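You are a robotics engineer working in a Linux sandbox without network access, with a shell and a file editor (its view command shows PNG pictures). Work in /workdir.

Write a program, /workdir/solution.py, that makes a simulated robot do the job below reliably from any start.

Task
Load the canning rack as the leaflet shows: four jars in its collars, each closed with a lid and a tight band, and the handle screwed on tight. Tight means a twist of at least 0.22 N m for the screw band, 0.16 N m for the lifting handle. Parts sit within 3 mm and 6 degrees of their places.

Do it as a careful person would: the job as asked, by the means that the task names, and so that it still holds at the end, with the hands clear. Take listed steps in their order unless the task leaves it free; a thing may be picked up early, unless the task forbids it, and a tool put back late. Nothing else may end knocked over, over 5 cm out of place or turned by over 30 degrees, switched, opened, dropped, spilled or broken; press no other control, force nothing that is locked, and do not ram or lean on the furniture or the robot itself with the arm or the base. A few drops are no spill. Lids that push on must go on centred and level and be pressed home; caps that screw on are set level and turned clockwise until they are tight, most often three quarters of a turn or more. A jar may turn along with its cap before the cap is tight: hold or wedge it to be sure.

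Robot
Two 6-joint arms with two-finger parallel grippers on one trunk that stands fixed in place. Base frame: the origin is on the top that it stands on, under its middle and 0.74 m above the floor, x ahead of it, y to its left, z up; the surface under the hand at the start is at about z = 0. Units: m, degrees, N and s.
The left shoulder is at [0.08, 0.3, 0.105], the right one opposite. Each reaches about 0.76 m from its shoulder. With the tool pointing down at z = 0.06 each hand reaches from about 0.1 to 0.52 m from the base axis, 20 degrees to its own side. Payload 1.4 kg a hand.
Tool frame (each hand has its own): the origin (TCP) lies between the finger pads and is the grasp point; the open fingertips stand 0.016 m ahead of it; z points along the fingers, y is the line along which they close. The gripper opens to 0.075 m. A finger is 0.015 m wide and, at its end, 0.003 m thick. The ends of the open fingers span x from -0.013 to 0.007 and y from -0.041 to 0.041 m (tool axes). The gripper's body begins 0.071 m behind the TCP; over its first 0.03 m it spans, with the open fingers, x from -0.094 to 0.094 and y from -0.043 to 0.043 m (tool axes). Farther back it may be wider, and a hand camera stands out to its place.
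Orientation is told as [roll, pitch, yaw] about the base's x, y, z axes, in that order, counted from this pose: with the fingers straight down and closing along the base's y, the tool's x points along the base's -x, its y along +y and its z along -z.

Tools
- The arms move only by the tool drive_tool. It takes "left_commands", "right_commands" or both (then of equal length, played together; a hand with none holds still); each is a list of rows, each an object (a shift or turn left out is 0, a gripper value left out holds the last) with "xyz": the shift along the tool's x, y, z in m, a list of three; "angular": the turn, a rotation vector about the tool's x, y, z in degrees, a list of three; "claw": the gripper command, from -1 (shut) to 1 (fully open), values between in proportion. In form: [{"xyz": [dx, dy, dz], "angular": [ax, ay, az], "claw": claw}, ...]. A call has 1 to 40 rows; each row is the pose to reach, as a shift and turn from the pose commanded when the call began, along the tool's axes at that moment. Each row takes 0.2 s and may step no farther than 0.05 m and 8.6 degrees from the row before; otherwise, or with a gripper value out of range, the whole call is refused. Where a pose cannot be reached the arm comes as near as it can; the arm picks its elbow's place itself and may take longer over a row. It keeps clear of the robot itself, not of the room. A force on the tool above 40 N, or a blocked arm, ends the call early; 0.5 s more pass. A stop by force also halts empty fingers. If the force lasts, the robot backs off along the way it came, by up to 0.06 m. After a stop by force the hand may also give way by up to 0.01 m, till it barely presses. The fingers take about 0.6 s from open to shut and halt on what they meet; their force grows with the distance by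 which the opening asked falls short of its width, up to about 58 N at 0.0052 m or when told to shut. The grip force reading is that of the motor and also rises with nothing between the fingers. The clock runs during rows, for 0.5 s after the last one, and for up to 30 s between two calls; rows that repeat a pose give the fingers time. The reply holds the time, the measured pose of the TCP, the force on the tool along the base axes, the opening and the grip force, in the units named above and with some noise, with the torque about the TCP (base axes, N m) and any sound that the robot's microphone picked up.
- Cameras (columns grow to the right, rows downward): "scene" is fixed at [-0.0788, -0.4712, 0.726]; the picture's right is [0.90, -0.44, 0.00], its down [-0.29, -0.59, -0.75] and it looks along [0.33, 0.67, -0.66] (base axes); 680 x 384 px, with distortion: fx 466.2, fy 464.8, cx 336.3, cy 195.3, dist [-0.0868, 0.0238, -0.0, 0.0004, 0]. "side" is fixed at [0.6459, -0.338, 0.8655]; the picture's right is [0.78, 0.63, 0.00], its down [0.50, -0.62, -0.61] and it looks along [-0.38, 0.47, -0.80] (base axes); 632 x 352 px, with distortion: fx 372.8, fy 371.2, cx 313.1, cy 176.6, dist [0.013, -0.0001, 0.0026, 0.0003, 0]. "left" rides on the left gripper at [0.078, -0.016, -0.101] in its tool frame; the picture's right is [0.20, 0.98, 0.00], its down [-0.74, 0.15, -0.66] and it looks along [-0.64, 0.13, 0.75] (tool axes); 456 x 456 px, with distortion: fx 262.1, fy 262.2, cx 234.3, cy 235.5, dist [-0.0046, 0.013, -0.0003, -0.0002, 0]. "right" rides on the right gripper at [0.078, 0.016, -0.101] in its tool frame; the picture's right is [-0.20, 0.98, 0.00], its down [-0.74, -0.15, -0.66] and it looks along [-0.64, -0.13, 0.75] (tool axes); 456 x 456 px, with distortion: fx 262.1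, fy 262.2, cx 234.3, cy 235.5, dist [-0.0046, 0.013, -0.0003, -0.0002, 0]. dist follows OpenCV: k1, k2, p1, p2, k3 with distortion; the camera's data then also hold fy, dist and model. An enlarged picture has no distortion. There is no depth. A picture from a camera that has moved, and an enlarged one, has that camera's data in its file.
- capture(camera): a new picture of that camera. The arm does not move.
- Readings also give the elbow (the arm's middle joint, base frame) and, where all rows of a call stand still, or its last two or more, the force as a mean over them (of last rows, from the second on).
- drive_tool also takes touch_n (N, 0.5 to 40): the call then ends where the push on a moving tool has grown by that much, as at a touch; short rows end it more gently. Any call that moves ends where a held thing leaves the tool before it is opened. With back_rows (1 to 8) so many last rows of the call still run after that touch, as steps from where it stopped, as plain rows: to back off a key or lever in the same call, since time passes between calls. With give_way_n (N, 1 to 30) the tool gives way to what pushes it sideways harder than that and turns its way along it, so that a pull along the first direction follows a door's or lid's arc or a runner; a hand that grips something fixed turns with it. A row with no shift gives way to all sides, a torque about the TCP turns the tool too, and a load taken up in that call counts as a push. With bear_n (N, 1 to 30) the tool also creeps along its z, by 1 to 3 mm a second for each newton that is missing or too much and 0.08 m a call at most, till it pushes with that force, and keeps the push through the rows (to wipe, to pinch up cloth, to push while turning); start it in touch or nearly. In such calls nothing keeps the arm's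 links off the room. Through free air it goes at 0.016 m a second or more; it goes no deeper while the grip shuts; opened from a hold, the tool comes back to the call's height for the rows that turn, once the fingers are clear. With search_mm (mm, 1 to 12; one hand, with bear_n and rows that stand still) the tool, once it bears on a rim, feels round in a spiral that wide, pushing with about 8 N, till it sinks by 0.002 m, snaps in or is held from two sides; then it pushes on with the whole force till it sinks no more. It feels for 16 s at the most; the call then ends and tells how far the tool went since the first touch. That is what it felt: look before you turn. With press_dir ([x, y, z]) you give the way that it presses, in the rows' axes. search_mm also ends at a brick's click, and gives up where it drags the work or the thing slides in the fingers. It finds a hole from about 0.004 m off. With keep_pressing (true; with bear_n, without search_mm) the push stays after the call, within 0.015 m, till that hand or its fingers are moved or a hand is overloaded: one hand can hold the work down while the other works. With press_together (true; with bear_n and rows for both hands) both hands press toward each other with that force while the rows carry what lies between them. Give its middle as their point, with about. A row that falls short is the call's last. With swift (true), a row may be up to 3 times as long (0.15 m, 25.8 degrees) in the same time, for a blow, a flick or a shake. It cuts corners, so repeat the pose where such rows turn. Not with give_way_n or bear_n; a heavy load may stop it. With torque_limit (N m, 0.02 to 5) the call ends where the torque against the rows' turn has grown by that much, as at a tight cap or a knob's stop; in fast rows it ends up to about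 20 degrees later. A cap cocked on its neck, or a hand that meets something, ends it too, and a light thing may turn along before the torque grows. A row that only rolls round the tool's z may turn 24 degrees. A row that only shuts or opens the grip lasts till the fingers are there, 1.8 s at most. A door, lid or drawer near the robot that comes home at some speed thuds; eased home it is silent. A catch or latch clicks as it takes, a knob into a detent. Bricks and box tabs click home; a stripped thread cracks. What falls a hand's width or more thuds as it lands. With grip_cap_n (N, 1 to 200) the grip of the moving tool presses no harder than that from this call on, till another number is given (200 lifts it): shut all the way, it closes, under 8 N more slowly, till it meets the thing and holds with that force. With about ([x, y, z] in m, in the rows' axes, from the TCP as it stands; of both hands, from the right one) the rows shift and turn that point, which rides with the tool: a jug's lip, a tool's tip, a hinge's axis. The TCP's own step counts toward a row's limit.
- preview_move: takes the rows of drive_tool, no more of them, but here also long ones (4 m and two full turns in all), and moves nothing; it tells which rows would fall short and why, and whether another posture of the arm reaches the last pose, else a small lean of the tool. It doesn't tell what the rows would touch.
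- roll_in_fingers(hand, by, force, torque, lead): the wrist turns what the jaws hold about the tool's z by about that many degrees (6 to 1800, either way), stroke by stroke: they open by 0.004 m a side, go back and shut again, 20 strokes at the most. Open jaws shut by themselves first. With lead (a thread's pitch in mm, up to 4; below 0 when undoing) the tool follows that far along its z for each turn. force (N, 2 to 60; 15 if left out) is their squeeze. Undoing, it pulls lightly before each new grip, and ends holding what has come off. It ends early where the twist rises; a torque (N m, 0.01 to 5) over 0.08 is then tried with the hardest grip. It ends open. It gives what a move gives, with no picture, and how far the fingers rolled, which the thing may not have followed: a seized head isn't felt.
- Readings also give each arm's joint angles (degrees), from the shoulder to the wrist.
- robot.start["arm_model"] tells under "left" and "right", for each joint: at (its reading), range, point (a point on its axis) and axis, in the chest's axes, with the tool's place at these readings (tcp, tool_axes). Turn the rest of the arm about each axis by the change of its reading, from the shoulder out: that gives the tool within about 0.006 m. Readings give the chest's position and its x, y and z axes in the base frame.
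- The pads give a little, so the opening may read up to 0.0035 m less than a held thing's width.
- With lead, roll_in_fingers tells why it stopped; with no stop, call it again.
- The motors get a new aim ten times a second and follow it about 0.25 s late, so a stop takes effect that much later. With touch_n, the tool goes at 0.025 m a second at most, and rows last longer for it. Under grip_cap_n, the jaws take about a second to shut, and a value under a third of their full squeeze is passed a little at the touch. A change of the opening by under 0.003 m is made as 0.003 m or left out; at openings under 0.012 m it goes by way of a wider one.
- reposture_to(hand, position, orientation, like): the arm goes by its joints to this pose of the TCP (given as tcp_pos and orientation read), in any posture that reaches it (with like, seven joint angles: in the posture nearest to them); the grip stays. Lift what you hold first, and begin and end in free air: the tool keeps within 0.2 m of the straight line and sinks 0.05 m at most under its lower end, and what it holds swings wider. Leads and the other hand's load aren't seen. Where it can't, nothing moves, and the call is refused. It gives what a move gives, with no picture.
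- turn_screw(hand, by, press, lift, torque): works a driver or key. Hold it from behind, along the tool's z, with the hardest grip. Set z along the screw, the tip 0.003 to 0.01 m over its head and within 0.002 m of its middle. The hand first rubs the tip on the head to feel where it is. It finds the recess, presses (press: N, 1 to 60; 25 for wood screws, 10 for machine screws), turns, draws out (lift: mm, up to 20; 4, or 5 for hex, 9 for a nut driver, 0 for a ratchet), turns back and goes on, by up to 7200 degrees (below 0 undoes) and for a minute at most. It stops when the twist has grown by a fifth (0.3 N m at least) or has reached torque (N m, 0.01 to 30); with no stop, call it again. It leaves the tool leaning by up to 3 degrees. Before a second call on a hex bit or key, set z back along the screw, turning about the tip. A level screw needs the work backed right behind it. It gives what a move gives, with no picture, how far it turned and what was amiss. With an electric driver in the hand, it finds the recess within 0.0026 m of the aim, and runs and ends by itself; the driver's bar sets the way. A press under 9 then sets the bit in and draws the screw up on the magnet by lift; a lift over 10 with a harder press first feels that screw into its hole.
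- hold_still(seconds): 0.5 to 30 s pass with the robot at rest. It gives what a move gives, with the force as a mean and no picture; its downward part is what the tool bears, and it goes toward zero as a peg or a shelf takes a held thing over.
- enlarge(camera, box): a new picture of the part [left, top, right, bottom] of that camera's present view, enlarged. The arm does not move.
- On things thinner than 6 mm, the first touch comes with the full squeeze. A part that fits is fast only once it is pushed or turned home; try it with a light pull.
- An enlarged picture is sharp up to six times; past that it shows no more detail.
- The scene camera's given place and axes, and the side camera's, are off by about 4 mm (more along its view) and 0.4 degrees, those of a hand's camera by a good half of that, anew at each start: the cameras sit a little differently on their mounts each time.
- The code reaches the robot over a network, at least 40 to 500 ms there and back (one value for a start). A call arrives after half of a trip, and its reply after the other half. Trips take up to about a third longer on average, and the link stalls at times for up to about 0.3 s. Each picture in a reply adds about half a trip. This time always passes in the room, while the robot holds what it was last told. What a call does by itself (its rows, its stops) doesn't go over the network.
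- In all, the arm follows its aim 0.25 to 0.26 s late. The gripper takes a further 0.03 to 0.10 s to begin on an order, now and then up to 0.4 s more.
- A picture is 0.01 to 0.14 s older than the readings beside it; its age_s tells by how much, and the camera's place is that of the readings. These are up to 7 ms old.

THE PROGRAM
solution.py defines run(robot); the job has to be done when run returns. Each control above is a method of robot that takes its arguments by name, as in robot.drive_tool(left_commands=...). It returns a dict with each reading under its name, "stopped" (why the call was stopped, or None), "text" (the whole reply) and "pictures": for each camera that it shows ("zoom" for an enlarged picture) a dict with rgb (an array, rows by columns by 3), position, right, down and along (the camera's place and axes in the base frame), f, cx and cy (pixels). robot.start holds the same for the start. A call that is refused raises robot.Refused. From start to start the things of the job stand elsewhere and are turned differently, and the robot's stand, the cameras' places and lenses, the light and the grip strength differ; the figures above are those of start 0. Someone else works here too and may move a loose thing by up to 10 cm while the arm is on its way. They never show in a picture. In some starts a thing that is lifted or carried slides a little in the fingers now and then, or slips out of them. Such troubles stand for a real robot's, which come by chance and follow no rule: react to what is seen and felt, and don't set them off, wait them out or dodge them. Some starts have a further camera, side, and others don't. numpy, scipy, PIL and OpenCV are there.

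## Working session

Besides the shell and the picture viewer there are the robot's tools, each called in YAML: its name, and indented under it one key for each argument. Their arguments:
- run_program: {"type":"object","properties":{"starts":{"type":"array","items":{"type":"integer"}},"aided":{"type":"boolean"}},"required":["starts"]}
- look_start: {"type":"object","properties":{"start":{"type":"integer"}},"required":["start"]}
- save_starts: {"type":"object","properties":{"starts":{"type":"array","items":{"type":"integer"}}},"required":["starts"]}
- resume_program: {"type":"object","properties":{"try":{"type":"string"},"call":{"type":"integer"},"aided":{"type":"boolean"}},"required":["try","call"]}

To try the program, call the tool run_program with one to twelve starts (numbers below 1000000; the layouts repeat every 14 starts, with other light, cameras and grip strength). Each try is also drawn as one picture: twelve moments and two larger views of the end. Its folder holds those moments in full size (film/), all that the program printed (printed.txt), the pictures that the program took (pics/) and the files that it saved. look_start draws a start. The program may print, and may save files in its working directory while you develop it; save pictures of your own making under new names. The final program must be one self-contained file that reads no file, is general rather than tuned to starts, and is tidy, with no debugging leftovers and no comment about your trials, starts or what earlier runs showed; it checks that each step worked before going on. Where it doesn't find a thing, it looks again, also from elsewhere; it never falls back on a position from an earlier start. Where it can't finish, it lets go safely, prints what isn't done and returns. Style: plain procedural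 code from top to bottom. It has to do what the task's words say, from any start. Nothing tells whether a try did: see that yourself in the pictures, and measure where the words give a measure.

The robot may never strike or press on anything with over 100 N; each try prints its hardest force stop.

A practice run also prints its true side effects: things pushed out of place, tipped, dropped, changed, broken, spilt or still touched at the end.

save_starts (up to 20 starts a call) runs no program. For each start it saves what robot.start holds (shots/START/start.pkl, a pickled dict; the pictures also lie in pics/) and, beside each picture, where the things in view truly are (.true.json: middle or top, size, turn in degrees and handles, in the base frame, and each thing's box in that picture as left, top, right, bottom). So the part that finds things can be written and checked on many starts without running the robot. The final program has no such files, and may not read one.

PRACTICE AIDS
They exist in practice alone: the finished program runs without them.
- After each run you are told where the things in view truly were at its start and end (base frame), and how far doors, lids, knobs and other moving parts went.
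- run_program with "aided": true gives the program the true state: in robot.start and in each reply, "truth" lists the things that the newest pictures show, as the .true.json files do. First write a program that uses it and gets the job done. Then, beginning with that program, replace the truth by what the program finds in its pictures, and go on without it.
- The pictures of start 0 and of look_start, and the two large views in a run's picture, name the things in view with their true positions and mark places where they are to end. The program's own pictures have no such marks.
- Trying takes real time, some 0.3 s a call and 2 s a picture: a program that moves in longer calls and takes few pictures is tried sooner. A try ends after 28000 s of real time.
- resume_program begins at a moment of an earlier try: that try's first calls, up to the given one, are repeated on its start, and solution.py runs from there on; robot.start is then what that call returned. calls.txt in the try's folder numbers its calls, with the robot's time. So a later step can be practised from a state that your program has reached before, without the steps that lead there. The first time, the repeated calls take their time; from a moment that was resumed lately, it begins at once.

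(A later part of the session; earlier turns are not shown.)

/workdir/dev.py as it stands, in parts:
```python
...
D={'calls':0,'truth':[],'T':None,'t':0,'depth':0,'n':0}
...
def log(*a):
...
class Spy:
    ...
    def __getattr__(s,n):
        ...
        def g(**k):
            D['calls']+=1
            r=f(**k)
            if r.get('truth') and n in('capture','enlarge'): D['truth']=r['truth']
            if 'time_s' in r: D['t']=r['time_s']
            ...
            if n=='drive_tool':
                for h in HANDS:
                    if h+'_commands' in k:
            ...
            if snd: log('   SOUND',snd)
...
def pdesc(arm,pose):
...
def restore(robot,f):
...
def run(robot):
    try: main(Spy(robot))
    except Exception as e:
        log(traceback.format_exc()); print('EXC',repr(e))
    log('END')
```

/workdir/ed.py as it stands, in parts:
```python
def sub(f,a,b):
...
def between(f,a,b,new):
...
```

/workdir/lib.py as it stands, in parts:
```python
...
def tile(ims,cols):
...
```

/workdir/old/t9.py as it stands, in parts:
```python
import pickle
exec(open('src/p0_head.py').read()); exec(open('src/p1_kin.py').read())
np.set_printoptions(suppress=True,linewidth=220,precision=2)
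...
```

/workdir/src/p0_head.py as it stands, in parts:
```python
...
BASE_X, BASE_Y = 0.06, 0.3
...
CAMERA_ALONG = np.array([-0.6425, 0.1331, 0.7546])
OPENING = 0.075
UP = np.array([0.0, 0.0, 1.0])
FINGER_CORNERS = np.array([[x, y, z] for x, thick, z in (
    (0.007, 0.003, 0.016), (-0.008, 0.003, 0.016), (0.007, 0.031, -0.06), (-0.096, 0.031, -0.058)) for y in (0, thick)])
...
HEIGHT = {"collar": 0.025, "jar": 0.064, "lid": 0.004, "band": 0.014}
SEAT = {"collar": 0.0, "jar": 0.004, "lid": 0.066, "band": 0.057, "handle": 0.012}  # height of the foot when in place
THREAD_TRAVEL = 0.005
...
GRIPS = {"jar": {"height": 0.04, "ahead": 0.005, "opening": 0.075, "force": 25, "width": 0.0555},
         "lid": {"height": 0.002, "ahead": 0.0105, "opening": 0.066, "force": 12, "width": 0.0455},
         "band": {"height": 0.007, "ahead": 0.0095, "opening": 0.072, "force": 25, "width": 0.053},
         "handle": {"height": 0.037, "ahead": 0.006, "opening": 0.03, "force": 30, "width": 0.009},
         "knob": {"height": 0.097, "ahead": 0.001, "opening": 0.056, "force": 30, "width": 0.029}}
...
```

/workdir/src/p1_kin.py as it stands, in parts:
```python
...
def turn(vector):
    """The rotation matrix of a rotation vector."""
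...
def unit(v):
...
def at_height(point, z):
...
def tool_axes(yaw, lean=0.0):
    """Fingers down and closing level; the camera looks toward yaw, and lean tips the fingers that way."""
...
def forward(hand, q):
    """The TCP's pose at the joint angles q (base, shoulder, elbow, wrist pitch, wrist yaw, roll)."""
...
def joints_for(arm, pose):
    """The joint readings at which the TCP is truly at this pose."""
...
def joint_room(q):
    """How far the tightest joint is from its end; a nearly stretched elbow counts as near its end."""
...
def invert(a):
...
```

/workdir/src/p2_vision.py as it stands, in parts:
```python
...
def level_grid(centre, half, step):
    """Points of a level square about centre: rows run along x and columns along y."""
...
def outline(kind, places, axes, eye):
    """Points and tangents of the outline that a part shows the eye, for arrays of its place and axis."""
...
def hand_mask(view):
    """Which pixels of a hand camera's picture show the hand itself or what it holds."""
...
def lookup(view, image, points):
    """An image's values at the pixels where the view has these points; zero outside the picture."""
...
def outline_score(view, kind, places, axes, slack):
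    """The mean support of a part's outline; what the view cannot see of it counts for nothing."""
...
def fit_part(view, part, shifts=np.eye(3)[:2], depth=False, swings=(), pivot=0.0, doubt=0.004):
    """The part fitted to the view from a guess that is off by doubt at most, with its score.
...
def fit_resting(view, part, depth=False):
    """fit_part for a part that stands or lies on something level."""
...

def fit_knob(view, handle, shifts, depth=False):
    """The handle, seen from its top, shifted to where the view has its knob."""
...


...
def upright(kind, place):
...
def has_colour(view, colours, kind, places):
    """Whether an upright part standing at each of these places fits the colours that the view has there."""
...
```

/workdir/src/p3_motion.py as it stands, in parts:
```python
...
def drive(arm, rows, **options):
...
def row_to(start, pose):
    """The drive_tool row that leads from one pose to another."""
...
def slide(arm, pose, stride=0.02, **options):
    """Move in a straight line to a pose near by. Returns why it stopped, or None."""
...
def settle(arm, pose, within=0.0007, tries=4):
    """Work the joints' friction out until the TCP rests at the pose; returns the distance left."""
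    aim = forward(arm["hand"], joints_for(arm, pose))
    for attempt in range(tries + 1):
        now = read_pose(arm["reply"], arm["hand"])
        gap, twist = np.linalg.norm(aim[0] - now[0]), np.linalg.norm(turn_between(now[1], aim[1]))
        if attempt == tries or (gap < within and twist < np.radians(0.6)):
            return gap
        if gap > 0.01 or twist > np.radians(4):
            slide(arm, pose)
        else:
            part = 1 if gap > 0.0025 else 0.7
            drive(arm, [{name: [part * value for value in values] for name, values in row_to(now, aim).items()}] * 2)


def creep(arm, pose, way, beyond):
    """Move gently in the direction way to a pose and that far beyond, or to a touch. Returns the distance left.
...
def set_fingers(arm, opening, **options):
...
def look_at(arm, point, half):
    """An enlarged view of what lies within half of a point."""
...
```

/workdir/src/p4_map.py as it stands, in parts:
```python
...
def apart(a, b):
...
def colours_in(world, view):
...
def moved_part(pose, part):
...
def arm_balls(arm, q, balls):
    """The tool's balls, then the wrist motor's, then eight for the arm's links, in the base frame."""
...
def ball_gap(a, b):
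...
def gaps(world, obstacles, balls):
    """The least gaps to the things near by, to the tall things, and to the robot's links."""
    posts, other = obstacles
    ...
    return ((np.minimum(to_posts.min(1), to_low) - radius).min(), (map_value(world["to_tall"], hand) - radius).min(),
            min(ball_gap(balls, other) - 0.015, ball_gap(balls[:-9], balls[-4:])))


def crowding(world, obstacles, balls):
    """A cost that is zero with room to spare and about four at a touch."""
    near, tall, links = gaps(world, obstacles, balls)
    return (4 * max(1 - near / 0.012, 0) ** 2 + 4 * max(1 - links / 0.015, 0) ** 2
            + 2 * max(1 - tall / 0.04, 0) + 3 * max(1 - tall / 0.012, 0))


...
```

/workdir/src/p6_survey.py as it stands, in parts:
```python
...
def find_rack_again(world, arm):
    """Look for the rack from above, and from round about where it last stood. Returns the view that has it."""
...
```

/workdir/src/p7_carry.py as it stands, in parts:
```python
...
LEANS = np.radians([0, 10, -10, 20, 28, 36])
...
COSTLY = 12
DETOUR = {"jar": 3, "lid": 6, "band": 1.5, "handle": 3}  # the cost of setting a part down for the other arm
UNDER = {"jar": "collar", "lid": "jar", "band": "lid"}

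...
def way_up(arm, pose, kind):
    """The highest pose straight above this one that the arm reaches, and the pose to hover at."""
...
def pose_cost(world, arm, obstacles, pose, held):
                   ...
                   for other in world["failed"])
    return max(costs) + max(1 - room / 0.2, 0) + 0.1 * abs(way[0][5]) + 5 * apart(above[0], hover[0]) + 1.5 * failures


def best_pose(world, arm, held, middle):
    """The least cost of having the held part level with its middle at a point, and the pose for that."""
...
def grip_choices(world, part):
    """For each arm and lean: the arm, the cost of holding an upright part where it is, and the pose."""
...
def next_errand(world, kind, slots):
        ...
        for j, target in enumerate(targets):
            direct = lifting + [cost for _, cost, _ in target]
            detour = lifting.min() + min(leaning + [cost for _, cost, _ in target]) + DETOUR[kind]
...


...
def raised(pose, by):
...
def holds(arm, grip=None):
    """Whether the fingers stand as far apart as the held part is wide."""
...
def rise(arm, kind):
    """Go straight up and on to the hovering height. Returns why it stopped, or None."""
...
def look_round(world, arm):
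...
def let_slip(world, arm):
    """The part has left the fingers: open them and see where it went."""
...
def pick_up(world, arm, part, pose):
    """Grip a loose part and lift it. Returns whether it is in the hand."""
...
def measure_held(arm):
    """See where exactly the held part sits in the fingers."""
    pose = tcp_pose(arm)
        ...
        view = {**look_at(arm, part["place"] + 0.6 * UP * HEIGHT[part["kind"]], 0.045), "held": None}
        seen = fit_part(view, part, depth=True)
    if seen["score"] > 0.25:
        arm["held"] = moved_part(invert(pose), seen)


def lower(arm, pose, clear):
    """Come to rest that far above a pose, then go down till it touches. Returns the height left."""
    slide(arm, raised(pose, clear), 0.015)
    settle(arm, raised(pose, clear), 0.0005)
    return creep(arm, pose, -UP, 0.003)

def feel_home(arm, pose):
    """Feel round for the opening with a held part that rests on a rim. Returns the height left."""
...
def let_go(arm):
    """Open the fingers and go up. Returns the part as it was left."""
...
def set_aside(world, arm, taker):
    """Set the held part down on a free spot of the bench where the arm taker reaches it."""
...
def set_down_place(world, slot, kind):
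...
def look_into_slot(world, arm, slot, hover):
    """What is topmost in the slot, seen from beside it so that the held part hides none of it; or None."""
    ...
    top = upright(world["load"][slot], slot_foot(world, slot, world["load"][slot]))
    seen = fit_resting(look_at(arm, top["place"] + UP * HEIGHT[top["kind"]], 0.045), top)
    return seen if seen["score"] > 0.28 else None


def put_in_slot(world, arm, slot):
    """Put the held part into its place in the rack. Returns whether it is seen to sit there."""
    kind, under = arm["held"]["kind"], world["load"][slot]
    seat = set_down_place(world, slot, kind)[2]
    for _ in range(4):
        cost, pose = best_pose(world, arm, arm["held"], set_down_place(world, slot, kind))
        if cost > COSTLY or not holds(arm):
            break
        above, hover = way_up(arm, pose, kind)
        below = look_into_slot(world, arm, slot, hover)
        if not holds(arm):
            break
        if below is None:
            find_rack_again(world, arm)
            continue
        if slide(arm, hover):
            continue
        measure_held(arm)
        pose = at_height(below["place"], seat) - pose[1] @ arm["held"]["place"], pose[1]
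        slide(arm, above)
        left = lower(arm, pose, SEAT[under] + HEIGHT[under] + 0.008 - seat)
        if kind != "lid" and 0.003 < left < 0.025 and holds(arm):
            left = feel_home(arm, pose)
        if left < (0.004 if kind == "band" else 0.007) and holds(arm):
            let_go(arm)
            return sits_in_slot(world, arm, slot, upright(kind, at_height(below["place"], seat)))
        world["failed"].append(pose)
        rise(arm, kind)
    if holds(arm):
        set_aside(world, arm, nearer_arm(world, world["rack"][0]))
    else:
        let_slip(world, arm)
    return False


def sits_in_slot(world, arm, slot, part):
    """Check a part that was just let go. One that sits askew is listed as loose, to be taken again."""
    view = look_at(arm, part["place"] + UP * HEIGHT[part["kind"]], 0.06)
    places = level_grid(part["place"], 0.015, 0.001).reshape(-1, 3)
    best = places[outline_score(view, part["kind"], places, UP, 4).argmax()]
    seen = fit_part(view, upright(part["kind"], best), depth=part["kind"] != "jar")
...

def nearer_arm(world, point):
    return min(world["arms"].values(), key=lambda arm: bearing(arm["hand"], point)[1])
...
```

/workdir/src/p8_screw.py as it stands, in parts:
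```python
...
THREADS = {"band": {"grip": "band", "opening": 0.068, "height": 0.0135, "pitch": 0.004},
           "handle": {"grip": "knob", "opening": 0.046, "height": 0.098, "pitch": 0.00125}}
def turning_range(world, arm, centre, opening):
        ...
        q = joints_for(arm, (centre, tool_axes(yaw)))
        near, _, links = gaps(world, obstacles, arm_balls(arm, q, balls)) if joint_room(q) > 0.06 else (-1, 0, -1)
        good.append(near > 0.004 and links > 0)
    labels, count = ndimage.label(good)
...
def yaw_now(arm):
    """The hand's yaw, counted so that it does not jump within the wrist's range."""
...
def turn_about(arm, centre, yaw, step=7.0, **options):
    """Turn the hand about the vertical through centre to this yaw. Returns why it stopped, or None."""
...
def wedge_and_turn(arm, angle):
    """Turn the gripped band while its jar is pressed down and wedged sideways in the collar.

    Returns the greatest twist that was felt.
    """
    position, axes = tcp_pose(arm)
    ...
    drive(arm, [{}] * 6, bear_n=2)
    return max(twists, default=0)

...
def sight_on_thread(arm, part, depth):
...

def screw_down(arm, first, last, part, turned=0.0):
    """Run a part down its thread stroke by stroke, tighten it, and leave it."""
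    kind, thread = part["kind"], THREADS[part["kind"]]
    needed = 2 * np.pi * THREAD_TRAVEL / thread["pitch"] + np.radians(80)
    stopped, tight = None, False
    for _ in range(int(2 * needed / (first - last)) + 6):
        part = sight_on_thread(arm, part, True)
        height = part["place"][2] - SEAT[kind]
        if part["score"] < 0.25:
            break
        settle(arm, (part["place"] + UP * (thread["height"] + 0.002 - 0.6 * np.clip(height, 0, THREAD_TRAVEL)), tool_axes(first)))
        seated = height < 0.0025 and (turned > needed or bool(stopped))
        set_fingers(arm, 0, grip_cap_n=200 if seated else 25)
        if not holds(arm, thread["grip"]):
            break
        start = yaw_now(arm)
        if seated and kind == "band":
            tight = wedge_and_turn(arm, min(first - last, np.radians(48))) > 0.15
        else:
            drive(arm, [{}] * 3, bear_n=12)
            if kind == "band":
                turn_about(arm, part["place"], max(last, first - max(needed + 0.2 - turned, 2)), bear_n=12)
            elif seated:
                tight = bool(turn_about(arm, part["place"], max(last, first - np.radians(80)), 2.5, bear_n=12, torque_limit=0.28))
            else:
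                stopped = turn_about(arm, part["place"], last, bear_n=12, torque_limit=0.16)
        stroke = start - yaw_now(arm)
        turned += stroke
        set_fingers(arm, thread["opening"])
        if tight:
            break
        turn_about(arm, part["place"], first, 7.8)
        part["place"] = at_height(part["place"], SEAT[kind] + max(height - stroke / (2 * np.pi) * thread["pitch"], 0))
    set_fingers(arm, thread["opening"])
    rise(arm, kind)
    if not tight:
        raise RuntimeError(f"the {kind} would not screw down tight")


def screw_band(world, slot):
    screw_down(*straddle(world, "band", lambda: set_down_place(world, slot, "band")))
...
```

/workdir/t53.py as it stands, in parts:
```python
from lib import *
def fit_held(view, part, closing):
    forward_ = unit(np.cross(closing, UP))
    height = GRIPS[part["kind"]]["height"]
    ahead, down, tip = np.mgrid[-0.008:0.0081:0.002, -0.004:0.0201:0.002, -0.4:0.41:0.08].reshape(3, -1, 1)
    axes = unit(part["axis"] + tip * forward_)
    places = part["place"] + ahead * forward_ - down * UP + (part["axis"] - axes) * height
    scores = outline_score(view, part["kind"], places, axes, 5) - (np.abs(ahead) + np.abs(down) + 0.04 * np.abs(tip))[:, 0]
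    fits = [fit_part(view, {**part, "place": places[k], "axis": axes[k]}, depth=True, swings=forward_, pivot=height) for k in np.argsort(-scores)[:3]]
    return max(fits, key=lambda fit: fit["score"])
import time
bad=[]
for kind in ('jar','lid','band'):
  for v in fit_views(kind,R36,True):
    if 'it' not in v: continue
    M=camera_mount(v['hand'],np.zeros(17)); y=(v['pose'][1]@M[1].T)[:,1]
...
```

```bash
cd /workdir && grep -n -B4 "pick_up False" runs/036_start6/log.txt runs/036_start11/log.txt runs/036_start9/log.txt | cut -c14-250 | head -70
```

```text
t6/log.txt-116-[ 242  383.1] put_in_slot True
t6/log.txt-117-[ 242  383.1] CKPT 242 ['jar', 'lid', 'lid', 'lid']
t6/log.txt-118-[ 242  383.1] errand lid [ 272.5 -167.6   24. ] l [ 273.8 -166.2   36.3] q [ -58.   54.   47.   75.   10. -102.] lean 10 slot 0 cpu 0.9
t6/log.txt-119-[ 247  392.7]   fit lid@[ 274.7 -168.    24.2] sc 0.82 err [ 2.  -2.1  0.2] tilt 0 yaw -102.0 moved [1.1 0.9 0.2]
t6/log.txt:120:[ 255  401.2] pick_up False l [ 264.5 -126.2  117.6] q [ -56.   43.   48.   85.   10. -100.] lean 10 F [4.4, -5.7, 1.8] M [0.02, -0.01, 0.05] w 0.066 g 0.0

t6/log.txt-231-[ 498  835.9] CKPT 498 ['band', 'band', 'lid', 'band']
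t6/log.txt-232-[ 498  835.9] errand band [  62.2 -167.4    0. ] r [  62.2 -167.4   16.5] q [ 76. -19. 145.  54.  -2.  34.] lean 0 slot 2 cpu 1.4
t6/log.txt-233-[ 504  849.2]   fit band@[  61.3 -166.9   -0.4] sc 0.82 err [ 1.6 -2.8 -0.4] tilt 0 yaw 0.0 moved [ 0.6  0.  -0.4]
t6/log.txt-234-[ 508  852.5]   settle left 33.9
t6/log.txt:235:[ 511  854.6] pick_up False r [  61.3 -167.2  117.2] q [ 76. -23. 124.  79.  -1.  34.] lean 0 F [-0.3, -1.4, -0.9] M [0.02, 0.01, 0.01] w 0.0719 g 0.1
t6/log.txt-236-[ 511  854.6] CKPT 511 ['band', 'band', 'lid', 'band']
t6/log.txt-237-[ 511  854.6] errand band [  60.9 -167.8    0. ] r [  60.9 -167.8   16.5] q [ 70. -24. 148.  56.  -2.  60.] lean 0 slot 2 cpu 1.5
t6/log.txt-238-[ 516  862.9]   fit band@[  61.2 -166.6   -0.6] sc 0.85 err [ 1.5 -2.6 -0.6] tilt 0 yaw 0.0 moved [ 0.2  0.2 -0.6]
t6/log.txt-239-[ 520  866.2]   settle left 33.1
t6/log.txt:240:[ 523  868.4] pick_up False r [  61.1 -167.3  117.3] q [ 69. -28. 127.  81.  -2.  59.] lean 0 F [-0.2, -0.6, -1.0] M [0.0, -0.02, 0.01] w 0.0719 g 0.1
t6/log.txt-241-[ 523  868.4] CKPT 523 ['band', 'band', 'lid', 'band']
t6/log.txt-242-[ 523  868.4] errand band [  60.2 -167.4    0. ] r [  61.8 -168.2   17. ] q [ 92. -30. 150.  55. -10. -62.] lean 10 slot 2 cpu 1.5
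t6/log.txt-243-[ 528  879.7]   fit band@[  61.2 -167.1    0.2] sc 0.81 err [ 1.5 -3.   0.2] tilt 0 yaw 0.0 moved [-0.3  0.3  0.2]
t6/log.txt-244-[ 532  882.9]   settle left 32.6
t6/log.txt:245:[ 535  885.1] pick_up False r [  66.3 -168.8  118.2] q [ 89. -32. 127.  80. -11. -64.] lean 10 F [-0.5, 0.1, -1.7] M [0.05, 0.0, -0.03] w 0.0719 g 0.0
t6/log.txt-246-[ 535  885.1] CKPT 535 ['band', 'band', 'lid', 'band']
t6/log.txt-247-[ 535  885.1] errand band [  61.5 -167.3    0. ] r [  61.5 -167.3   16.5] q [ 76. -19. 145.  54.  -2.  34.] lean 0 slot 2 cpu 1.8
t6/log.txt-248-[ 540  896.5]   fit band@[  61.5 -166.7   -0.6] sc 0.81 err [ 1.8 -2.6 -0.6] tilt 0 yaw 0.0 moved [ 0.3  0.1 -0.6]
t6/log.txt-249-[ 544  899.8]   settle left 33.6
t6/log.txt:250:[ 547  902.0] pick_up False r [  62.3 -166.3  117.2] q [ 75. -24. 124.  79.  -2.  33.] lean 0 F [-0.4, -1.6, -1.8] M [-0.02, -0.01, 0.05] w 0.0719 g 0.0
t6/log.txt-251-[ 547  902.0] CKPT 547 ['band', 'band', 'lid', 'band']
t6/log.txt-252-[ 547  902.0] errand band [  60.8 -167.3    0. ] r [  60.8 -167.3   16.5] q [106. -29. 150.  58.  -2. -80.] lean 0 slot 2 cpu 1.7
t6/log.txt-253-[ 552  914.7]   fit band@[  62.3 -166.9   -0.2] sc 0.80 err [ 2.6 -2.8 -0.2] tilt 0 yaw 0.0 moved [-0.7  0.6 -0.2]
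t6/log.txt-254-[ 556  918.0]   settle left 34.3
t6/log.txt:255:[ 559  920.1] pick_up False r [  61.6 -167.   117.3] q [105. -32. 128.  83.  -2. -82.] lean 0 F [0.5, -0.7, -1.7] M [0.01, 0.03, 0.02] w 0.0719 g 0.0
t6/log.txt-256-[ 559  920.1] CKPT 559 ['band', 'band', 'lid', 'band']
t6/log.txt-257-[ 559  920.1] errand band [  62.4 -167.4    0. ] r [  62.4 -167.4   16.5] q [ 70. -24. 148.  56.  -2.  60.] lean 0 slot 2 cpu 1.8
t6/log.txt-258-[ 564  933.0]   fit band@[  61.  -166.6   -0.5] sc 0.86 err [ 1.3 -2.6 -0.5] tilt 0 yaw 0.0 moved [ 0.4  0.5 -0.5]
t6/log.txt-259-[ 568  936.3]   settle left 33.8
t6/log.txt:260:[ 571  938.5] pick_up False r [  61.7 -165.7  117.3] q [ 69. -27. 127.  81.  -2.  60.] lean 0 F [0.3, -0.5, -1.8] M [0.09, -0.04, 0.02] w 0.0719 g 0.2
t6/log.txt-261-[ 571  938.5] CKPT 571 ['band', 'band', 'lid', 'band']
t6/log.txt-262-[ 571  938.5] errand band [  60.5 -167.5    0. ] r [  62.1 -168.2   17. ] q [ 92. -30. 150.  55. -10. -62.] lean 10 slot 2 cpu 1.6
t6/log.txt-263-[ 576  950.0]   fit band@[  61.  -167.1    0. ] sc 0.80 err [ 1.3 -3.   0. ] tilt 0 yaw 0.0 moved [0.1 0.1 0. ]
t6/log.txt-264-[ 580  953.3]   settle left 33.4
t6/log.txt:265:[ 583  955.5] pick_up False r [  65.5 -169.4  117. ] q [ 90. -32. 128.  79. -11. -64.] lean 10 F [-0.6, -0.6, -1.8] M [0.08, 0.0, -0.01] w 0.0719 g 0.1
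t6/log.txt-266-[ 583  955.5] CKPT 583 ['band', 'band', 'lid', 'band']
t6/log.txt-267-[ 583  955.5] errand band [  61.6 -167.4    0. ] r [  61.6 -167.4   16.5] q [ 76. -19. 145.  54.  -2.  34.] lean 0 slot 2 cpu 1.9
t6/log.txt-268-[ 588  968.0]   fit band@[  61.1 -166.9   -0.4] sc 0.83 err [ 1.3 -2.9 -0.4] tilt 0 yaw 0.0 moved [-0.2  0.4 -0.4]
t6/log.txt-269-[ 592  971.4]   settle left 33.5
t6/log.txt:270:[ 595  973.5] pick_up False r [  61.9 -166.6  117.3] q [ 75. -24. 124.  79.  -2.  34.] lean 0 F [0.8, -0.1, -1.9] M [-0.01, -0.01, 0.01] w 0.0719 g 0.0
t6/log.txt-271-[ 595  973.5] CKPT 595 ['band', 'band', 'lid', 'band']
t6/log.txt-272-[ 595  973.5] errand band [  60.9 -167.5    0. ] r [  60.9 -167.5   16.5] q [106. -29. 150.  58.  -2. -80.] lean 0 slot 2 cpu 2.5
t6/log.txt-273-[ 600  987.5]   fit band@[  62.4 -167.2    0.2] sc 0.78 err [ 2.7 -3.1  0.2] tilt 0 yaw 0.0 moved [-0.6 -0.1  0.2]
t6/log.txt-274-[ 604  990.8]   settle left 32.9
t6/log.txt:275:[ 607  993.0] pick_up False r [  61.2 -166.6  117.9] q [105. -31. 128.  83.  -2. -81.] lean 0 F [0.2, -1.0, -1.0] M [0.04, -0.02, -0.01] w 0.0719 g 0.2

t6/log.txt-323-[ 678 1139.8]     left 46.6 l [180.3  25.1  63.1] q [-67.  16. 100.  62.  -0.   2.] lean 1 F [0.1, 0.8, -1.2] M [-0.09, 0.02, -0.05] w 0.0518 g 24.8
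t6/log.txt-324-[ 681 1142.6] put_in_slot False
t6/log.txt-325-[ 681 1142.6] CKPT 681 ['band', 'band', 'lid', 'band']
t6/log.txt-326-[ 681 1142.6] errand band [200.7  -3.    0. ] l [200.7  -3.   16.5] q [-65.  27.  95.  57.   0.   2.] lean 0 slot 2 cpu 1.8
t6/log.txt:327:[ 683 1146.5] pick_up False l [199.8  -3.7 119. ] q [-65.  23.  77.  79.   0.   2.] lean 0 F [-1.6, 3.6, -2.4] M [-0.01, -0.02, 0.03] w 0.075 g 0.1
t6/log.txt-328-[ 683 1146.5] CKPT 683 ['band', 'band', 'lid', 'band']
t6/log.txt-329-[ 683 1146.5]   SEARCH band
t6/log.txt-330-[ 816 1336.7] errand band [212.9  93.5   0. ] l [212.9  93.5  16.5] q [-63.   4. 125.  50.   0.  73.] lean 0 slot 2 cpu 60.5
t6/log.txt:331:[ 819 1348.0] pick_up False l [211.2  92.6 119.6] q [-63.  -1. 106.  74.   0.  73.] lean 0 F [0.2, 0.0, -1.4] M [0.0, 0.0, -0.03] w 0.075 g 0.1
t6/log.txt-332-[ 819 1348.0] CKPT 819 ['band', 'band', 'lid', 'band']
t6/log.txt-333-[ 819 1348.0] errand band [155.3 -29.8  -0. ] l [155.3 -29.8  16.5] q [-78.  27.  94.  57.   0.  31.] lean 0 slot 2 cpu 1.4
t6/log.txt:334:[ 821 1351.7] pick_up False l [154.8 -29.5 117.9] q [-77.  24.  75.  79.   0.  31.] lean 0 F [-0.7, 4.7, -2.3] M [-0.02, -0.04, -0.02] w 0.075 g 0.1

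t6/log.txt-350-
t6/log.txt-351-[ 846 1393.4] CKPT 846 ['band', 'band', 'lid', 'band']
t6/log.txt-352-[ 846 1393.4]   SEARCH band
t6/log.txt-353-[ 889 1453.8] errand band [210.1  94.6   0. ] r [208.8  91.1  17.4] q [68. 27. 95. 38. -2. -1.] lean 20 slot 2 cpu 23.5
t6/log.txt:354:[ 891 1461.7] pick_up False r [201.7  74.1 118.4] q [68. 20. 82. 58. -2. -1.] lean 20 F [-1.1, -3.6, -2.0] M [0.01, 0.02, -0.03] w 0.0747 g 0.0
```

```bash
cd /workdir && sed -n '736,760p' runs/036_start7/calls.txt | cut -c1-330; echo; sed -n '246,256p' runs/036_start6/calls.txt | cut -c1-330
```

```text
736 1167.3 s drive_tool
737 1167.4 s enlarge
738 1168.5 s drive_tool
739 1169.4 s drive_tool
740 1170.4 s drive_tool
741 1171.3 s drive_tool
742 1172.3 s drive_tool
743 1173.2 s drive_tool
744 1174.2 s drive_tool
745 1175.2 s drive_tool
746 1177.0 s drive_tool
747 1177.0 s capture
748 1187.8 s drive_tool
749 1192.3 s drive_tool
750 1192.4 s capture
751 1194.9 s drive_tool
752 1196.0 s drive_tool
753 1196.2 s enlarge
754 1197.3 s drive_tool
755 1198.3 s drive_tool
756 1199.3 s drive_tool
757 1200.3 s drive_tool
758 1201.9 s drive_tool
759 1202.0 s capture
760 1209.6 s drive_tool

246 392.7 s drive_tool
247 392.8 s enlarge
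248 393.9 s drive_tool
249 394.8 s drive_tool
250 396.1 s drive_tool
251 397.1 s drive_tool
252 398.4 s drive_tool
253 399.4 s drive_tool
254 401.2 s drive_tool
255 401.3 s capture
256 407.2 s drive_tool
```

```bash
cd /workdir && for s in 9 11 6; do echo == $s; grep -E "fit band@\[.* (5[0-9]|6[0-9])\.[0-9]?\]|wedge|turner|screwed" runs/036_start$s/log.txt | sed -E 's/.*fit band@\[ *[-0-9.]+ +[-0-9.]+ +([0-9.]+) *\] sc ([0-9.]+) err \[ *[-0-9.]+ +[-0-9.]+ +([-0-9.]+) *\].*/z\1(e\3)/; s/.*wedge ([-0-9.]+).*/W\1/; s/.*turner.*/|T/; s/.*screwed.*/\n/' | tr '\n' ' ' ; echo; done; grep -E "knob|handle@|screwed|STOP" runs/036_start9/log.txt | tail -22 | cut -c1-170
```

```text
== 9
z62.2(e0.2) |T z61.3(e-0.7) z59.6(e-1.4) z57.1(e-0.9) z56.7(e-0.3) W0.37   z62.3(e0.3) |T z61.5(e-0.5) z58.3(e-1.7) z56.5(e-0.5) z56.8(e-0.2) W0.29   |T z61.8(e-0.2) z59.3(e-0.7) z56.9(e-0.1) W0.37   z62.5(e0.5) |T z61.7(e-0.3) z58.8(e-1.2) z56.9(e-0.1) z57.3(e0.3) W0.29     
== 11
|T z61.6(e-0.4) z61.1(e-0.9) z58.1(e-0.9) z57.3(e-0.7) W0.17   z62.4(e0.4) |T z61.8(e-0.2) z58.3(e-3.7) z60.6(e-1.4) z60.1(e0.1) z58.6(e-0.4) W0.06 z57.7(e-1.3) W0.1 z57.4(e-0.6) W0.07 z56.8(e-1.2) W0.26   z62.4(e0.4) |T z61.8(e-0.2) z61.7(e-0.3) z59.7(e-0.3) z58.1(e-0.9) W0.07 z57.9(e-0.1) W0.04 z57.2(e-0.8) W0.08 z56.9(e-0.1) W0.26   z62.3(e0.3) |T z61.9(e-0.1) z59.7(e-0.3) z56.9(e-1.1) z56.9(e-0.1) W0.3     
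== 6
z62.4(e0.4) |T z61.3(e-0.7) z58.9(e-1.1) z56.6(e-0.4) z56.9(e-0.1) W0.36   z62.4(e0.4) |T z61.9(e-0.1) z59.5(e-0.5) z56.6(e-0.4) W0.28   z61.7(e-0.3) |T z61.2(e-0.8) z59.4(e-0.6) z56.7(e-0.3) z56.6(e-0.4) W0.31   z63.5(e1.5) z62.6(e0.6) 
[ 390  758.3]   screwed down
[ 475  928.7]   screwed down
[ 547 1075.9]   screwed down
[ 637 1247.7]   screwed down
[ 642 1259.3]     fit handle@[400.7 324.7   9.2] sc 0.28 ax [0.396, -0.916, 0.06] err [0.1 0.7 0.5] tilt 86 yaw -162.0 moved [-0.4  0.7  0. ]
[ 661 1301.5]     fit handle@[149.3 -39.2   9.2] sc 0.54 ax [-0.062, -0.996, 0.06] err [-3.4 -0.6  0.5] tilt 86 yaw 170.0 moved [-0.7  1.1  0. ]
[ 669 1322.8]     fit handle@[ 369.7 -112.1  143.5] sc 0.49 ax [-0.708, 0.42, 0.568] err [-1.6 -0.6  0.7] tilt 55 yaw -71.0 moved [ 0.3 -2.1  1.9]
[ 680 1343.9]       fit handle@[282.7 294.7  88. ] sc 0.18 ax [-0.135, 0.001, 0.991] err [ 0.9 -1.9  1.5] tilt 7 yaw 43.0 moved [-0.6  0.1 -0.1]
[ 680 1343.9]       fit handle@[281.8 296.8  87.9] sc 0.65 ax [-0.127, -0.021, 0.992] err [ 0.5 -0.9  1.4] tilt 7 yaw 43.0 moved [ 0.3 -0.1  0. ]
[ 683 1347.1]       fit handle@[285.5 292.2  46. ] sc 0.21 err [ 1.2 -0.2  2. ] tilt 1 yaw 43.0 moved [ 0.5  0.6 -0. ]
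[ 683 1347.1]       fit handle@[284.8 291.2  46. ] sc 0.52 ax [0.008, 0.014, 1.0] err [ 0.8 -0.6  2. ] tilt 1 yaw 43.0 moved [-0.1 -0.   0. ]
[ 696 1377.0]     fit handle@[283.5 293.6  15.3] sc 0.39 err [ 0.2  1.  -0.7] tilt 0 yaw 157.0 moved [-2.1  2.2 -3.5]
[ 705 1402.1]     fit handle@[283.5 293.3  14.4] sc 0.38 err [ 0.1  0.7 -0.6] tilt 0 yaw -90.0 moved [-0.  -0.3 -0.1]
[ 715 1427.9]     fit handle@[283.1 293.5  12.8] sc 0.37 err [-0.2  0.9 -2.2] tilt 0 yaw 23.0 moved [-0.3  0.2 -0.7]
[ 722 1449.8]     fit handle@[283.4 294.2  11.9] sc 0.36 err [ 0.1  1.6 -2.1] tilt 0 yaw 135.0 moved [ 0.3  0.7 -0.1]
[ 730 1474.9]     fit handle@[283.5 293.   11.9] sc 0.38 err [ 0.2  0.3 -1.1] tilt 0 yaw -111.0 moved [ 0.1 -1.3 -0.1]
[ 736 1489.4]          STOP {'bear_n': 12, 'torque_limit': 0.16} stopped in row 29 (left hand): the torque grew by the amount asked; the commanded pose is now the measure
[ 739 1496.5]     fit handle@[283.5 293.   11.6] sc 0.48 err [ 0.1  0.4 -0.4] tilt 0 yaw 56.0 moved [-0.   0.1 -0.4]
[ 744 1507.2]          STOP {'bear_n': 12, 'torque_limit': 0.28} stopped in row 10 (left hand): the torque grew by the amount asked; the commanded pose is now the measure
[ 747 1511.5]   screwed down
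```

```bash
cd /workdir && cat > e1.py <<'EOF'
from ed import *
# 1 feet
sub('src/p0_head.py','''OPENING = 0.075
''','''OPENING = 0.075
FEET = np.array([[BASE_X, side * BASE_Y + y, 0, 0.06] for side in (-1, 1) for y in (-0.07, 0, 0.07)])  # balls
''')
sub('src/p4_map.py','''    """The least gaps to the things near by, to the tall things, and to the robot's links."""''','''    """The least gaps to the things near by, to the tall things, to the other arm, and to the arm's own body."""''')
sub('src/p4_map.py','''            min(ball_gap(balls, other) - 0.015, ball_gap(balls[:-9], balls[-4:])))''','''            ball_gap(balls, other) - 0.015, ball_gap(balls[:-9], np.r_[balls[-4:], FEET]))''')
sub('src/p4_map.py','''    near, tall, links = gaps(world, obstacles, balls)
    return (4 * max(1 - near / 0.012, 0) ** 2 + 4 * max(1 - links / 0.015, 0) ** 2
''','''    near, tall, other, own = gaps(world, obstacles, balls)
    return (4 * max(1 - near / 0.012, 0) ** 2 + 4 * max(1 - min(other, own) / 0.015, 0) ** 2 + 20 * (own < 0.002)
''')
sub('src/p8_screw.py','''        near, _, links = gaps(world, obstacles, arm_balls(arm, q, balls)) if joint_room(q) > 0.06 else (-1, 0, -1)
        good.append(near > 0.004 and links > 0)''','''        near, _, *robot = gaps(world, obstacles, arm_balls(arm, q, balls))
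        good.append(joint_room(q) > 0.06 and near > 0.004 and min(robot) > 0)''')
# 2 slot sight
sub('src/p7_carry.py','''    seen = fit_resting(look_at(arm, top["place"] + UP * HEIGHT[top["kind"]], 0.045), top)
    return seen if seen["score"] > 0.28 else None''','''    view = look_at(arm, top["place"] + UP * HEIGHT[top["kind"]], 0.045)
    seen = fit_resting(view, top)
    in_sight = lookup(view, ~hand_mask(view), outline(top["kind"], top["place"], UP, view["pose"][0])[0]).mean()
    return seen if seen["score"] > np.clip(0.4 * in_sight, 0.15, 0.28) else None''')
sub('src/p7_carry.py','''+ 1.5 * failures''','''+ 2 * failures ** 2''')
# 3 held
sub('src/p2_vision.py','''def fit_knob(view''','''def fit_held(view, part, closing):
    """fit_part for a round part that may have slid between the fingers or, if flat, tipped about their line."""
    level, height, flat = unit(np.cross(closing, UP)), GRIPS[part["kind"]]["height"], part["kind"] != "jar"
    ahead, down, tip = np.mgrid[-0.008:0.009:0.002, -0.004:0.021:0.002, -0.4 * flat:0.4 * flat + 0.01:0.08].reshape(3, -1, 1)
    axes = unit(part["axis"] + tip * level)
    places = part["place"] + ahead * level - down * UP + (part["axis"] - axes) * height
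    scores = outline_score(view, part["kind"], places, axes, 5) - (np.abs(ahead) + np.abs(down) + 0.04 * np.abs(tip))[:, 0]
    slid = max((fit_part(view, {**part, "place": places[k], "axis": axes[k]}, depth=True, swings=[level] * flat, pivot=height)
                for k in np.argsort(-scores)[:2]), key=lambda fit: fit["score"])
    plain = fit_part(view, part, depth=True)
    return slid if slid["score"] > plain["score"] + (0.12 if flat else 0.04) else plain


def fit_knob(view''')
sub('src/p7_carry.py','''    """See where exactly the held part sits in the fingers."""''','''    """See where exactly the held part sits in the fingers. Returns whether it is still held level."""''')
sub('src/p7_carry.py','''        seen = fit_part(view, part, depth=True)
    if seen["score"] > 0.25:
        arm["held"] = moved_part(invert(pose), seen)
''','''        seen = fit_held(view, part, pose[1][:, 1])
    if seen["score"] > 0.25:
        arm["held"] = moved_part(invert(pose), seen)
    tilt = np.cross(arm["held"]["level"] @ arm["held"]["axis"], UP)
    if part["kind"] == "handle" or np.linalg.norm(tilt) < np.radians(3):
        return True
    arm["held"]["level"] = turn(tilt) @ arm["held"]["level"]
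    return False
''')
# 4 acceptance
between('src/p7_carry.py','''def put_in_slot(''','''def nearer_arm(''','''def put_in_slot(world, arm, slot):
    """Put the held part into its place in the rack. Returns whether it is seen to sit there."""
    kind, under = arm["held"]["kind"], world["load"][slot]
    seat = set_down_place(world, slot, kind)[2]
    for _ in range(5):
        cost, pose = best_pose(world, arm, arm["held"], set_down_place(world, slot, kind))
        if cost > COSTLY or not holds(arm):
            break
        above, hover = way_up(arm, pose, kind)
        below = look_into_slot(world, arm, slot, hover)
        if not holds(arm):
            break
        if below is None:
            world["failed"].append(pose)
            find_rack_again(world, arm)
            continue
        if slide(arm, hover) or not measure_held(arm):
            continue
        pose = at_height(below["place"], seat) - pose[1] @ arm["held"]["place"], pose[1]
        slide(arm, above)
        left = lower(arm, pose, SEAT[under] + HEIGHT[under] + 0.008 - seat)
        if kind != "lid" and PLAY[kind][1] <= left < 0.025 and holds(arm):
            left = feel_home(arm, pose)
        if left < PLAY[kind][1] and holds(arm):
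            let_go(arm)
            return sits_in_slot(world, arm, slot, upright(kind, at_height(below["place"], seat)))
        world["failed"].append(pose)
        rise(arm, kind)
    if holds(arm):
        set_aside(world, arm, nearer_arm(world, world["rack"][0]))
    else:
        let_slip(world, arm)
    return False


def sits_in_slot(world, arm, slot, part):
    """Check a part that was just let go. One that sits askew is listed as loose, to be taken again."""
    view = look_at(arm, part["place"] + UP * HEIGHT[part["kind"]], 0.06)
    places = level_grid(part["place"], 0.015, 0.001).reshape(-1, 3)
    best = places[outline_score(view, part["kind"], places, UP, 4).argmax()]
    seen = fit_part(view, upright(part["kind"], best), depth=part["kind"] != "jar")
    if seen["score"] < 0.25 or not has_colour(view, colours_in(world, view), part["kind"], seen["place"]):
        look_round(world, arm)
        return False
    if apart(seen["place"], part["place"]) > PLAY[part["kind"]][0] or seen["place"][2] > part["place"][2] + 0.004:
        world["parts"].append({**seen, "merit": 2})
        return False
    world["load"][slot] = part["kind"]
    return True


''')
sub('src/p7_carry.py','''DETOUR = {"jar": 3, "lid": 6, "band": 1.5, "handle": 3}  # the cost of setting a part down for the other arm
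''','''DETOUR = {"jar": 2, "lid": 6, "band": 1.5, "handle": 3}  # the cost of setting a part down to grip it anew
PLAY = {"jar": (0.006, 0.012), "lid": (0.003, 0.01), "band": (0.008, 0.005)}  # how far aside and how high it may seem
''')
# 5 stops
sub('src/p3_motion.py','''    """Work the joints' friction out until the TCP rests at the pose; returns the distance left."""
    aim = forward(arm["hand"], joints_for(arm, pose))
''','''    """Work the joints' friction out until the TCP rests at the pose or is stopped; returns the distance left."""
    aim, stopped = forward(arm["hand"], joints_for(arm, pose)), None
''')
sub('src/p3_motion.py','''        if attempt == tries or (gap < within and twist < np.radians(0.6)):
            return gap
        if gap > 0.01 or twist > np.radians(4):
            slide(arm, pose)
        else:
            part = 1 if gap > 0.0025 else 0.7
            drive(arm, [{name: [part * value for value in values] for name, values in row_to(now, aim).items()}] * 2)
''','''        if stopped or attempt == tries or (gap < within and twist < np.radians(0.6)):
            return gap
        if gap > 0.01 or twist > np.radians(4):
            stopped = slide(arm, pose)
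        else:
            part = 1 if gap > 0.0025 else 0.7
            stopped = drive(arm, [{name: [part * each for each in values] for name, values in row_to(now, aim).items()}] * 2)
''')
sub('src/p7_carry.py','''    slide(arm, raised(pose, clear), 0.015)
    settle(arm, raised(pose, clear), 0.0005)
    return creep(arm, pose, -UP, 0.003)''','''    if slide(arm, raised(pose, clear), 0.015) or settle(arm, raised(pose, clear), 0.0005) > 0.005:
        return np.inf
    return creep(arm, pose, -UP, 0.003)''')
# 6
sub('src/p7_carry.py','''direct = lifting + [cost for _, cost, _ in target]''','''direct = lifting + leaning + [cost for _, cost, _ in target]''')
# 7
sub('src/p8_screw.py','''    Returns the greatest twist that was felt.
''','''    Returns in how many quarters of the turn the band bore a firm twist.
''')
sub('src/p8_screw.py','''    return max(twists, default=0)''','''    return sum(twist > 0.15 for twist in twists[1:5])''')
between('src/p8_screw.py','''def screw_down(''','''def screw_band(''','''def screw_down(arm, first, last, part, turned=0.0):
    """Run a part down its thread stroke by stroke, tighten it, and leave it."""
    kind, thread = part["kind"], THREADS[part["kind"]]
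    per_metre = 2 * np.pi / thread["pitch"]
    needed = THREAD_TRAVEL * per_metre + np.radians(80)
    stopped, firm, tight = None, 0, False
    for _ in range(int(2 * needed / (first - last)) + 8):
        part = sight_on_thread(arm, part, True)
        height = part["place"][2] - SEAT[kind]
        if part["score"] < 0.25:
            break
        settle(arm, (part["place"] + UP * (thread["height"] + 0.002 - 0.6 * np.clip(height, 0, THREAD_TRAVEL)), tool_axes(first)))
        if kind == "band" and height > 0.002:  # the thread may take some turning to catch
            needed = max(needed, turned + height * per_metre + np.radians(130))
        seated = height < 0.0025 and (turned > needed or bool(stopped))
        set_fingers(arm, 0, grip_cap_n=200 if seated else 25)
        if not holds(arm, thread["grip"]):
            break
        start = yaw_now(arm)
        if seated and kind == "band":
            firm += wedge_and_turn(arm, min(first - last, np.radians(48)))
            tight = firm >= 3
        else:
            drive(arm, [{}] * 3, bear_n=12)
            if kind == "band":
                turn_about(arm, part["place"], max(last, first - max(needed + 0.2 - turned, 2)), bear_n=12)
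            elif seated:
                tight = bool(turn_about(arm, part["place"], max(last, first - np.radians(80)), 2.5, bear_n=12, torque_limit=0.28))
            else:
                stopped = turn_about(arm, part["place"], last, bear_n=12, torque_limit=0.16)
        stroke = start - yaw_now(arm)
        turned += stroke
        set_fingers(arm, thread["opening"])
        if tight:
            break
        turn_about(arm, part["place"], first, 7.8)
        part["place"] = at_height(part["place"], SEAT[kind] + max(height - stroke / per_metre, 0))
    set_fingers(arm, thread["opening"])
    rise(arm, kind)
    if not tight:
        raise RuntimeError(f"the {kind} would not screw down tight")


''')
sub('dev.py','''            D['calls']+=1
''','''            D['calls']+=1
            if D['t']>D.get('limit',2600): raise KeyboardInterrupt('too long')
''')
sub('dev.py','''    except Exception as e:
        log(traceback.format_exc()); print''','''    except (Exception,KeyboardInterrupt) as e:
        log(traceback.format_exc()[-1500:]); print''')
EOF
python3 e1.py && cat > exp.py <<'EOF'
def main(robot):
    world=restore(robot,'/workdir/runs/037_start7/ckpt/79.pkl')
    part=min((p for p in world['parts'] if p['kind']=='jar'),key=lambda p:apart(p['place'],[0.465,0.02,0]))
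    ch=grip_choices(world,part)
    for (arm,cost,pose),l in zip(ch,np.tile(LEANS,2)): log(arm['hand'],round(np.degrees(l)),round(cost,2),pdesc(arm,pose))
    arm,cost,pose=ch[2]
    pick_up(world,arm,part,pose)
EOF
./mk.sh exp.py
```

```text
(no output)
```

resume_program:
  try: "037_start7"
  call: 79
  aided: true

```text
start 7: the program ran to its end; ended at 151 s after 14 calls; force stops 0; side effects: none; picture: runs/038_start7/film.png
truly, at the start (base frame, m): canning rack middle [0.315, 0.121, 0.012], turned -91.0 degrees; currant jelly jar middle [0.3, 0.281, 0.032], turned -11.0 degrees; sealing lid middle [0.267, 0.481, 0.026], turned -85.0 degrees; currant jelly jar middle [0.391, 0.355, 0.032], turned 49.0 degrees; sealing lid middle [0.274, 0.397, 0.026], turned -85.0 degrees; currant jelly jar middle [0.133, 0.189, 0.032], turned 107.0 degrees; sealing lid middle [0.316, -0.213, 0.026], turned -113.0 degrees; currant jelly jar middle [0.46, 0.023, 0.032], turned -144.0 degrees; sealing lid middle [0.283, -0.291, 0.026], turned -113.0 degrees; lifting handle middle [0.179, -0.195, 0.012], turned -137.0 degrees; screw band middle [0.382, 0.471, 0.007], turned -113.0 degrees; screw band middle [0.172, 0.313, 0.007], turned 96.0 degrees; screw band middle [0.346, -0.058, 0.007], turned -89.0 degrees; screw band middle [0.46, -0.152, 0.007], turned -4.0 degrees; lid stand middle [0.299, -0.252, 0.012], turned -113.0 degrees; enamel canning pot middle [0.585, -0.4, 0.083], turned -90.0 degrees
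truly, at the end (base frame, m): canning rack middle [0.315, 0.121, 0.012], turned -91.0 degrees; currant jelly jar middle [0.3, 0.281, 0.032], turned -11.0 degrees; sealing lid middle [0.267, 0.481, 0.026], turned -85.0 degrees; currant jelly jar middle [0.391, 0.355, 0.032], turned 49.0 degrees; sealing lid middle [0.274, 0.397, 0.026], turned -85.0 degrees; currant jelly jar middle [0.133, 0.189, 0.032], turned 107.0 degrees; sealing lid middle [0.316, -0.213, 0.026], turned -113.0 degrees; currant jelly jar middle [0.46, 0.023, 0.032], turned -144.0 degrees; sealing lid middle [0.283, -0.291, 0.026], turned -113.0 degrees; lifting handle middle [0.179, -0.195, 0.012], turned -137.0 degrees; screw band middle [0.382, 0.471, 0.007], turned -113.0 degrees; screw band middle [0.172, 0.313, 0.007], turned 96.0 degrees; screw band middle [0.346, -0.058, 0.007], turned -89.0 degrees; screw band middle [0.46, -0.152, 0.007], turned -4.0 degrees; handle stand middle [0.44, -0.065, 0.011], turned -90.0 degrees; canning leaflet middle [0.635, 0.061, 0.133], turned -87.0 degrees
```

```bash
cd /workdir && cut -c1-200 runs/038_start7/log.txt; cut -c1-330 runs/038_start7/all.txt
```

```text
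[  79  128.4] left 0 inf l [464.7  19.5  45. ] q [-39.  52.  47.  83.  -1. 104.] lean 0
[  79  128.4] left 10 inf l [465.4  19.9  44.9] q [-36.  60.  32.  95.   9. 108.] lean 10
[  79  128.4] left -10 1.49 l [464.   19.   44.9] q [-42.  48.  57.  75. -10. 101.] lean 10
[  79  128.4] left 20 1.98 l [463.   19.1  44.7] q [-36.  47.  55.  67. -16. -51.] lean 20
[  79  128.4] left 28 1.09 l [462.4  18.9  44.4] q [-38.  41.  67.  56. -22. -51.] lean 28
[  79  128.4] left 36 0.44 l [461.8  18.8  44. ] q [-40.  36.  78.  46. -29. -51.] lean 36
[  79  128.4] right 0 inf r [464.7  19.5  45. ] q [ 33.  63.  27.  91.  -2. 108.] lean 0
[  79  128.4] right 10 inf r [464.4  20.3  44.9] q [ 37.  70.  -6. 120.   8. 111.] lean 10
[  79  128.4] right -10 inf r [464.9  18.6  44.9] q [ 30.  55.  43.  80. -11. 105.] lean 10
[  79  128.4] right 20 1.53 r [463.   19.3  44.7] q [39. 52. 48. 65.  9. 32.] lean 20
[  79  128.4] right 28 0.97 r [462.3  19.2  44.4] q [41. 43. 65. 49. 14. 32.] lean 28
[  79  128.4] right 36 0.3 r [461.8  19.1  44. ] q [42. 36. 78. 36. 18. 31.] lean 36
[  85  143.3]   fit jar@[467.7  20.5   0. ] sc 0.63 err [2.7 3.1 0. ] tilt 0 yaw -144.0 moved [ 1.2 -0.6  0. ]
[  89  147.4]   settle left 2.0
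[  93  151.3] pick_up False l [412.   54.5 133.7] q [-43.  31.  65.  84. -10. 100.] lean 10 F [4.9, -4.0, 2.5] M [0.0, -0.04, -0.05] w 0.075 g 0.0
[  93  151.3] END
[  80  131.3] r 8 [146.9 -87.6 -21.1] -> [ 127.9 -445.8  170.5] [1.4, -9.1, -65.6] F [1.6, -0.9, 1.6] M [-0.01, 0.02, -0.06] w 0.075 {} 
[  81  139.2] l 34 [ 346.1 -352.3  -14.9] -> [400.9  52.1 133.5] [-2.5, 9.9, -143.9] F [-4.8, 3.2, -2.2] M [-0.02, 0.0, 0.06] w 0.075 {} 
[  83  142.2] l 6 [21.  66.2 55. ] -> [464.3  16.4  79.9] [-2.4, 9.9, -143.9] F [-4.3, 4.2, -1.6] M [0.03, -0.02, 0.02] w 0.075 {} 
[  84  143.3] l 3 [  5.8  -3.  -11.3] -> [466.8  20.9  90.8] [-2.4, 9.9, -143.4] F [-0.4, -0.1, -1.7] M [0.03, 0.01, 0.0] w 0.075 {} 
[  86  144.5] l 2 [-0.1  0.5 -1. ] -> [466.6  21.   92.3] [-2.3, 9.9, -143.3] F [2.2, -2.7, 0.8] M [-0.03, -0.04, 0.0] w 0.075 {} 
[  87  145.5] l 2 [-0.2  0.7  0. ] -> [465.8  20.   93.1] [-2.4, 10.3, -143.4] F [1.8, -1.0, 0.0] M [-0.02, 0.03, -0.01] w 0.075 {} 
[  88  146.4] l 2 [0.5 0.5 0.8] -> [467.2  20.1  93.7] [-2.3, 10.3, -143.3] F [-2.0, 2.4, -0.6] M [-0.03, -0.01, 0.02] w 0.075 {} 
[  89  147.4] l 2 [-0.4  0.   1.1] -> [468.   21.2  90.9] [-2.4, 10.0, -143.7] F [-0.7, 0.7, -0.1] M [-0.02, -0.01, 0.02] w 0.075 {} 
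[  90  148.6] l 4 [-9.9  2.4 44.8] -> [468.   20.1  87.8] [-2.3, 10.0, -143.8] F [-2.1, 2.2, -1.0] M [0.03, -0.04, -0.02] w 0.075 {'touch_n': 6} 
[  91  149.6] l 4 [-8.7  1.3 41.9] -> [468.8  20.3  87.4] [-2.3, 10.0, -143.7] F [-4.9, 4.0, -0.8] M [0.0, -0.04, -0.02] w 0.075 {'touch_n': 6} 
[  92  151.3] l 6 [-16.  -63.6 -48.4] -> [412.   54.5 133.7] [-2.3, 9.9, -143.8] F [4.9, -4.0, 2.5] M [0.0, -0.04, -0.05] w 0.075 {} 
```

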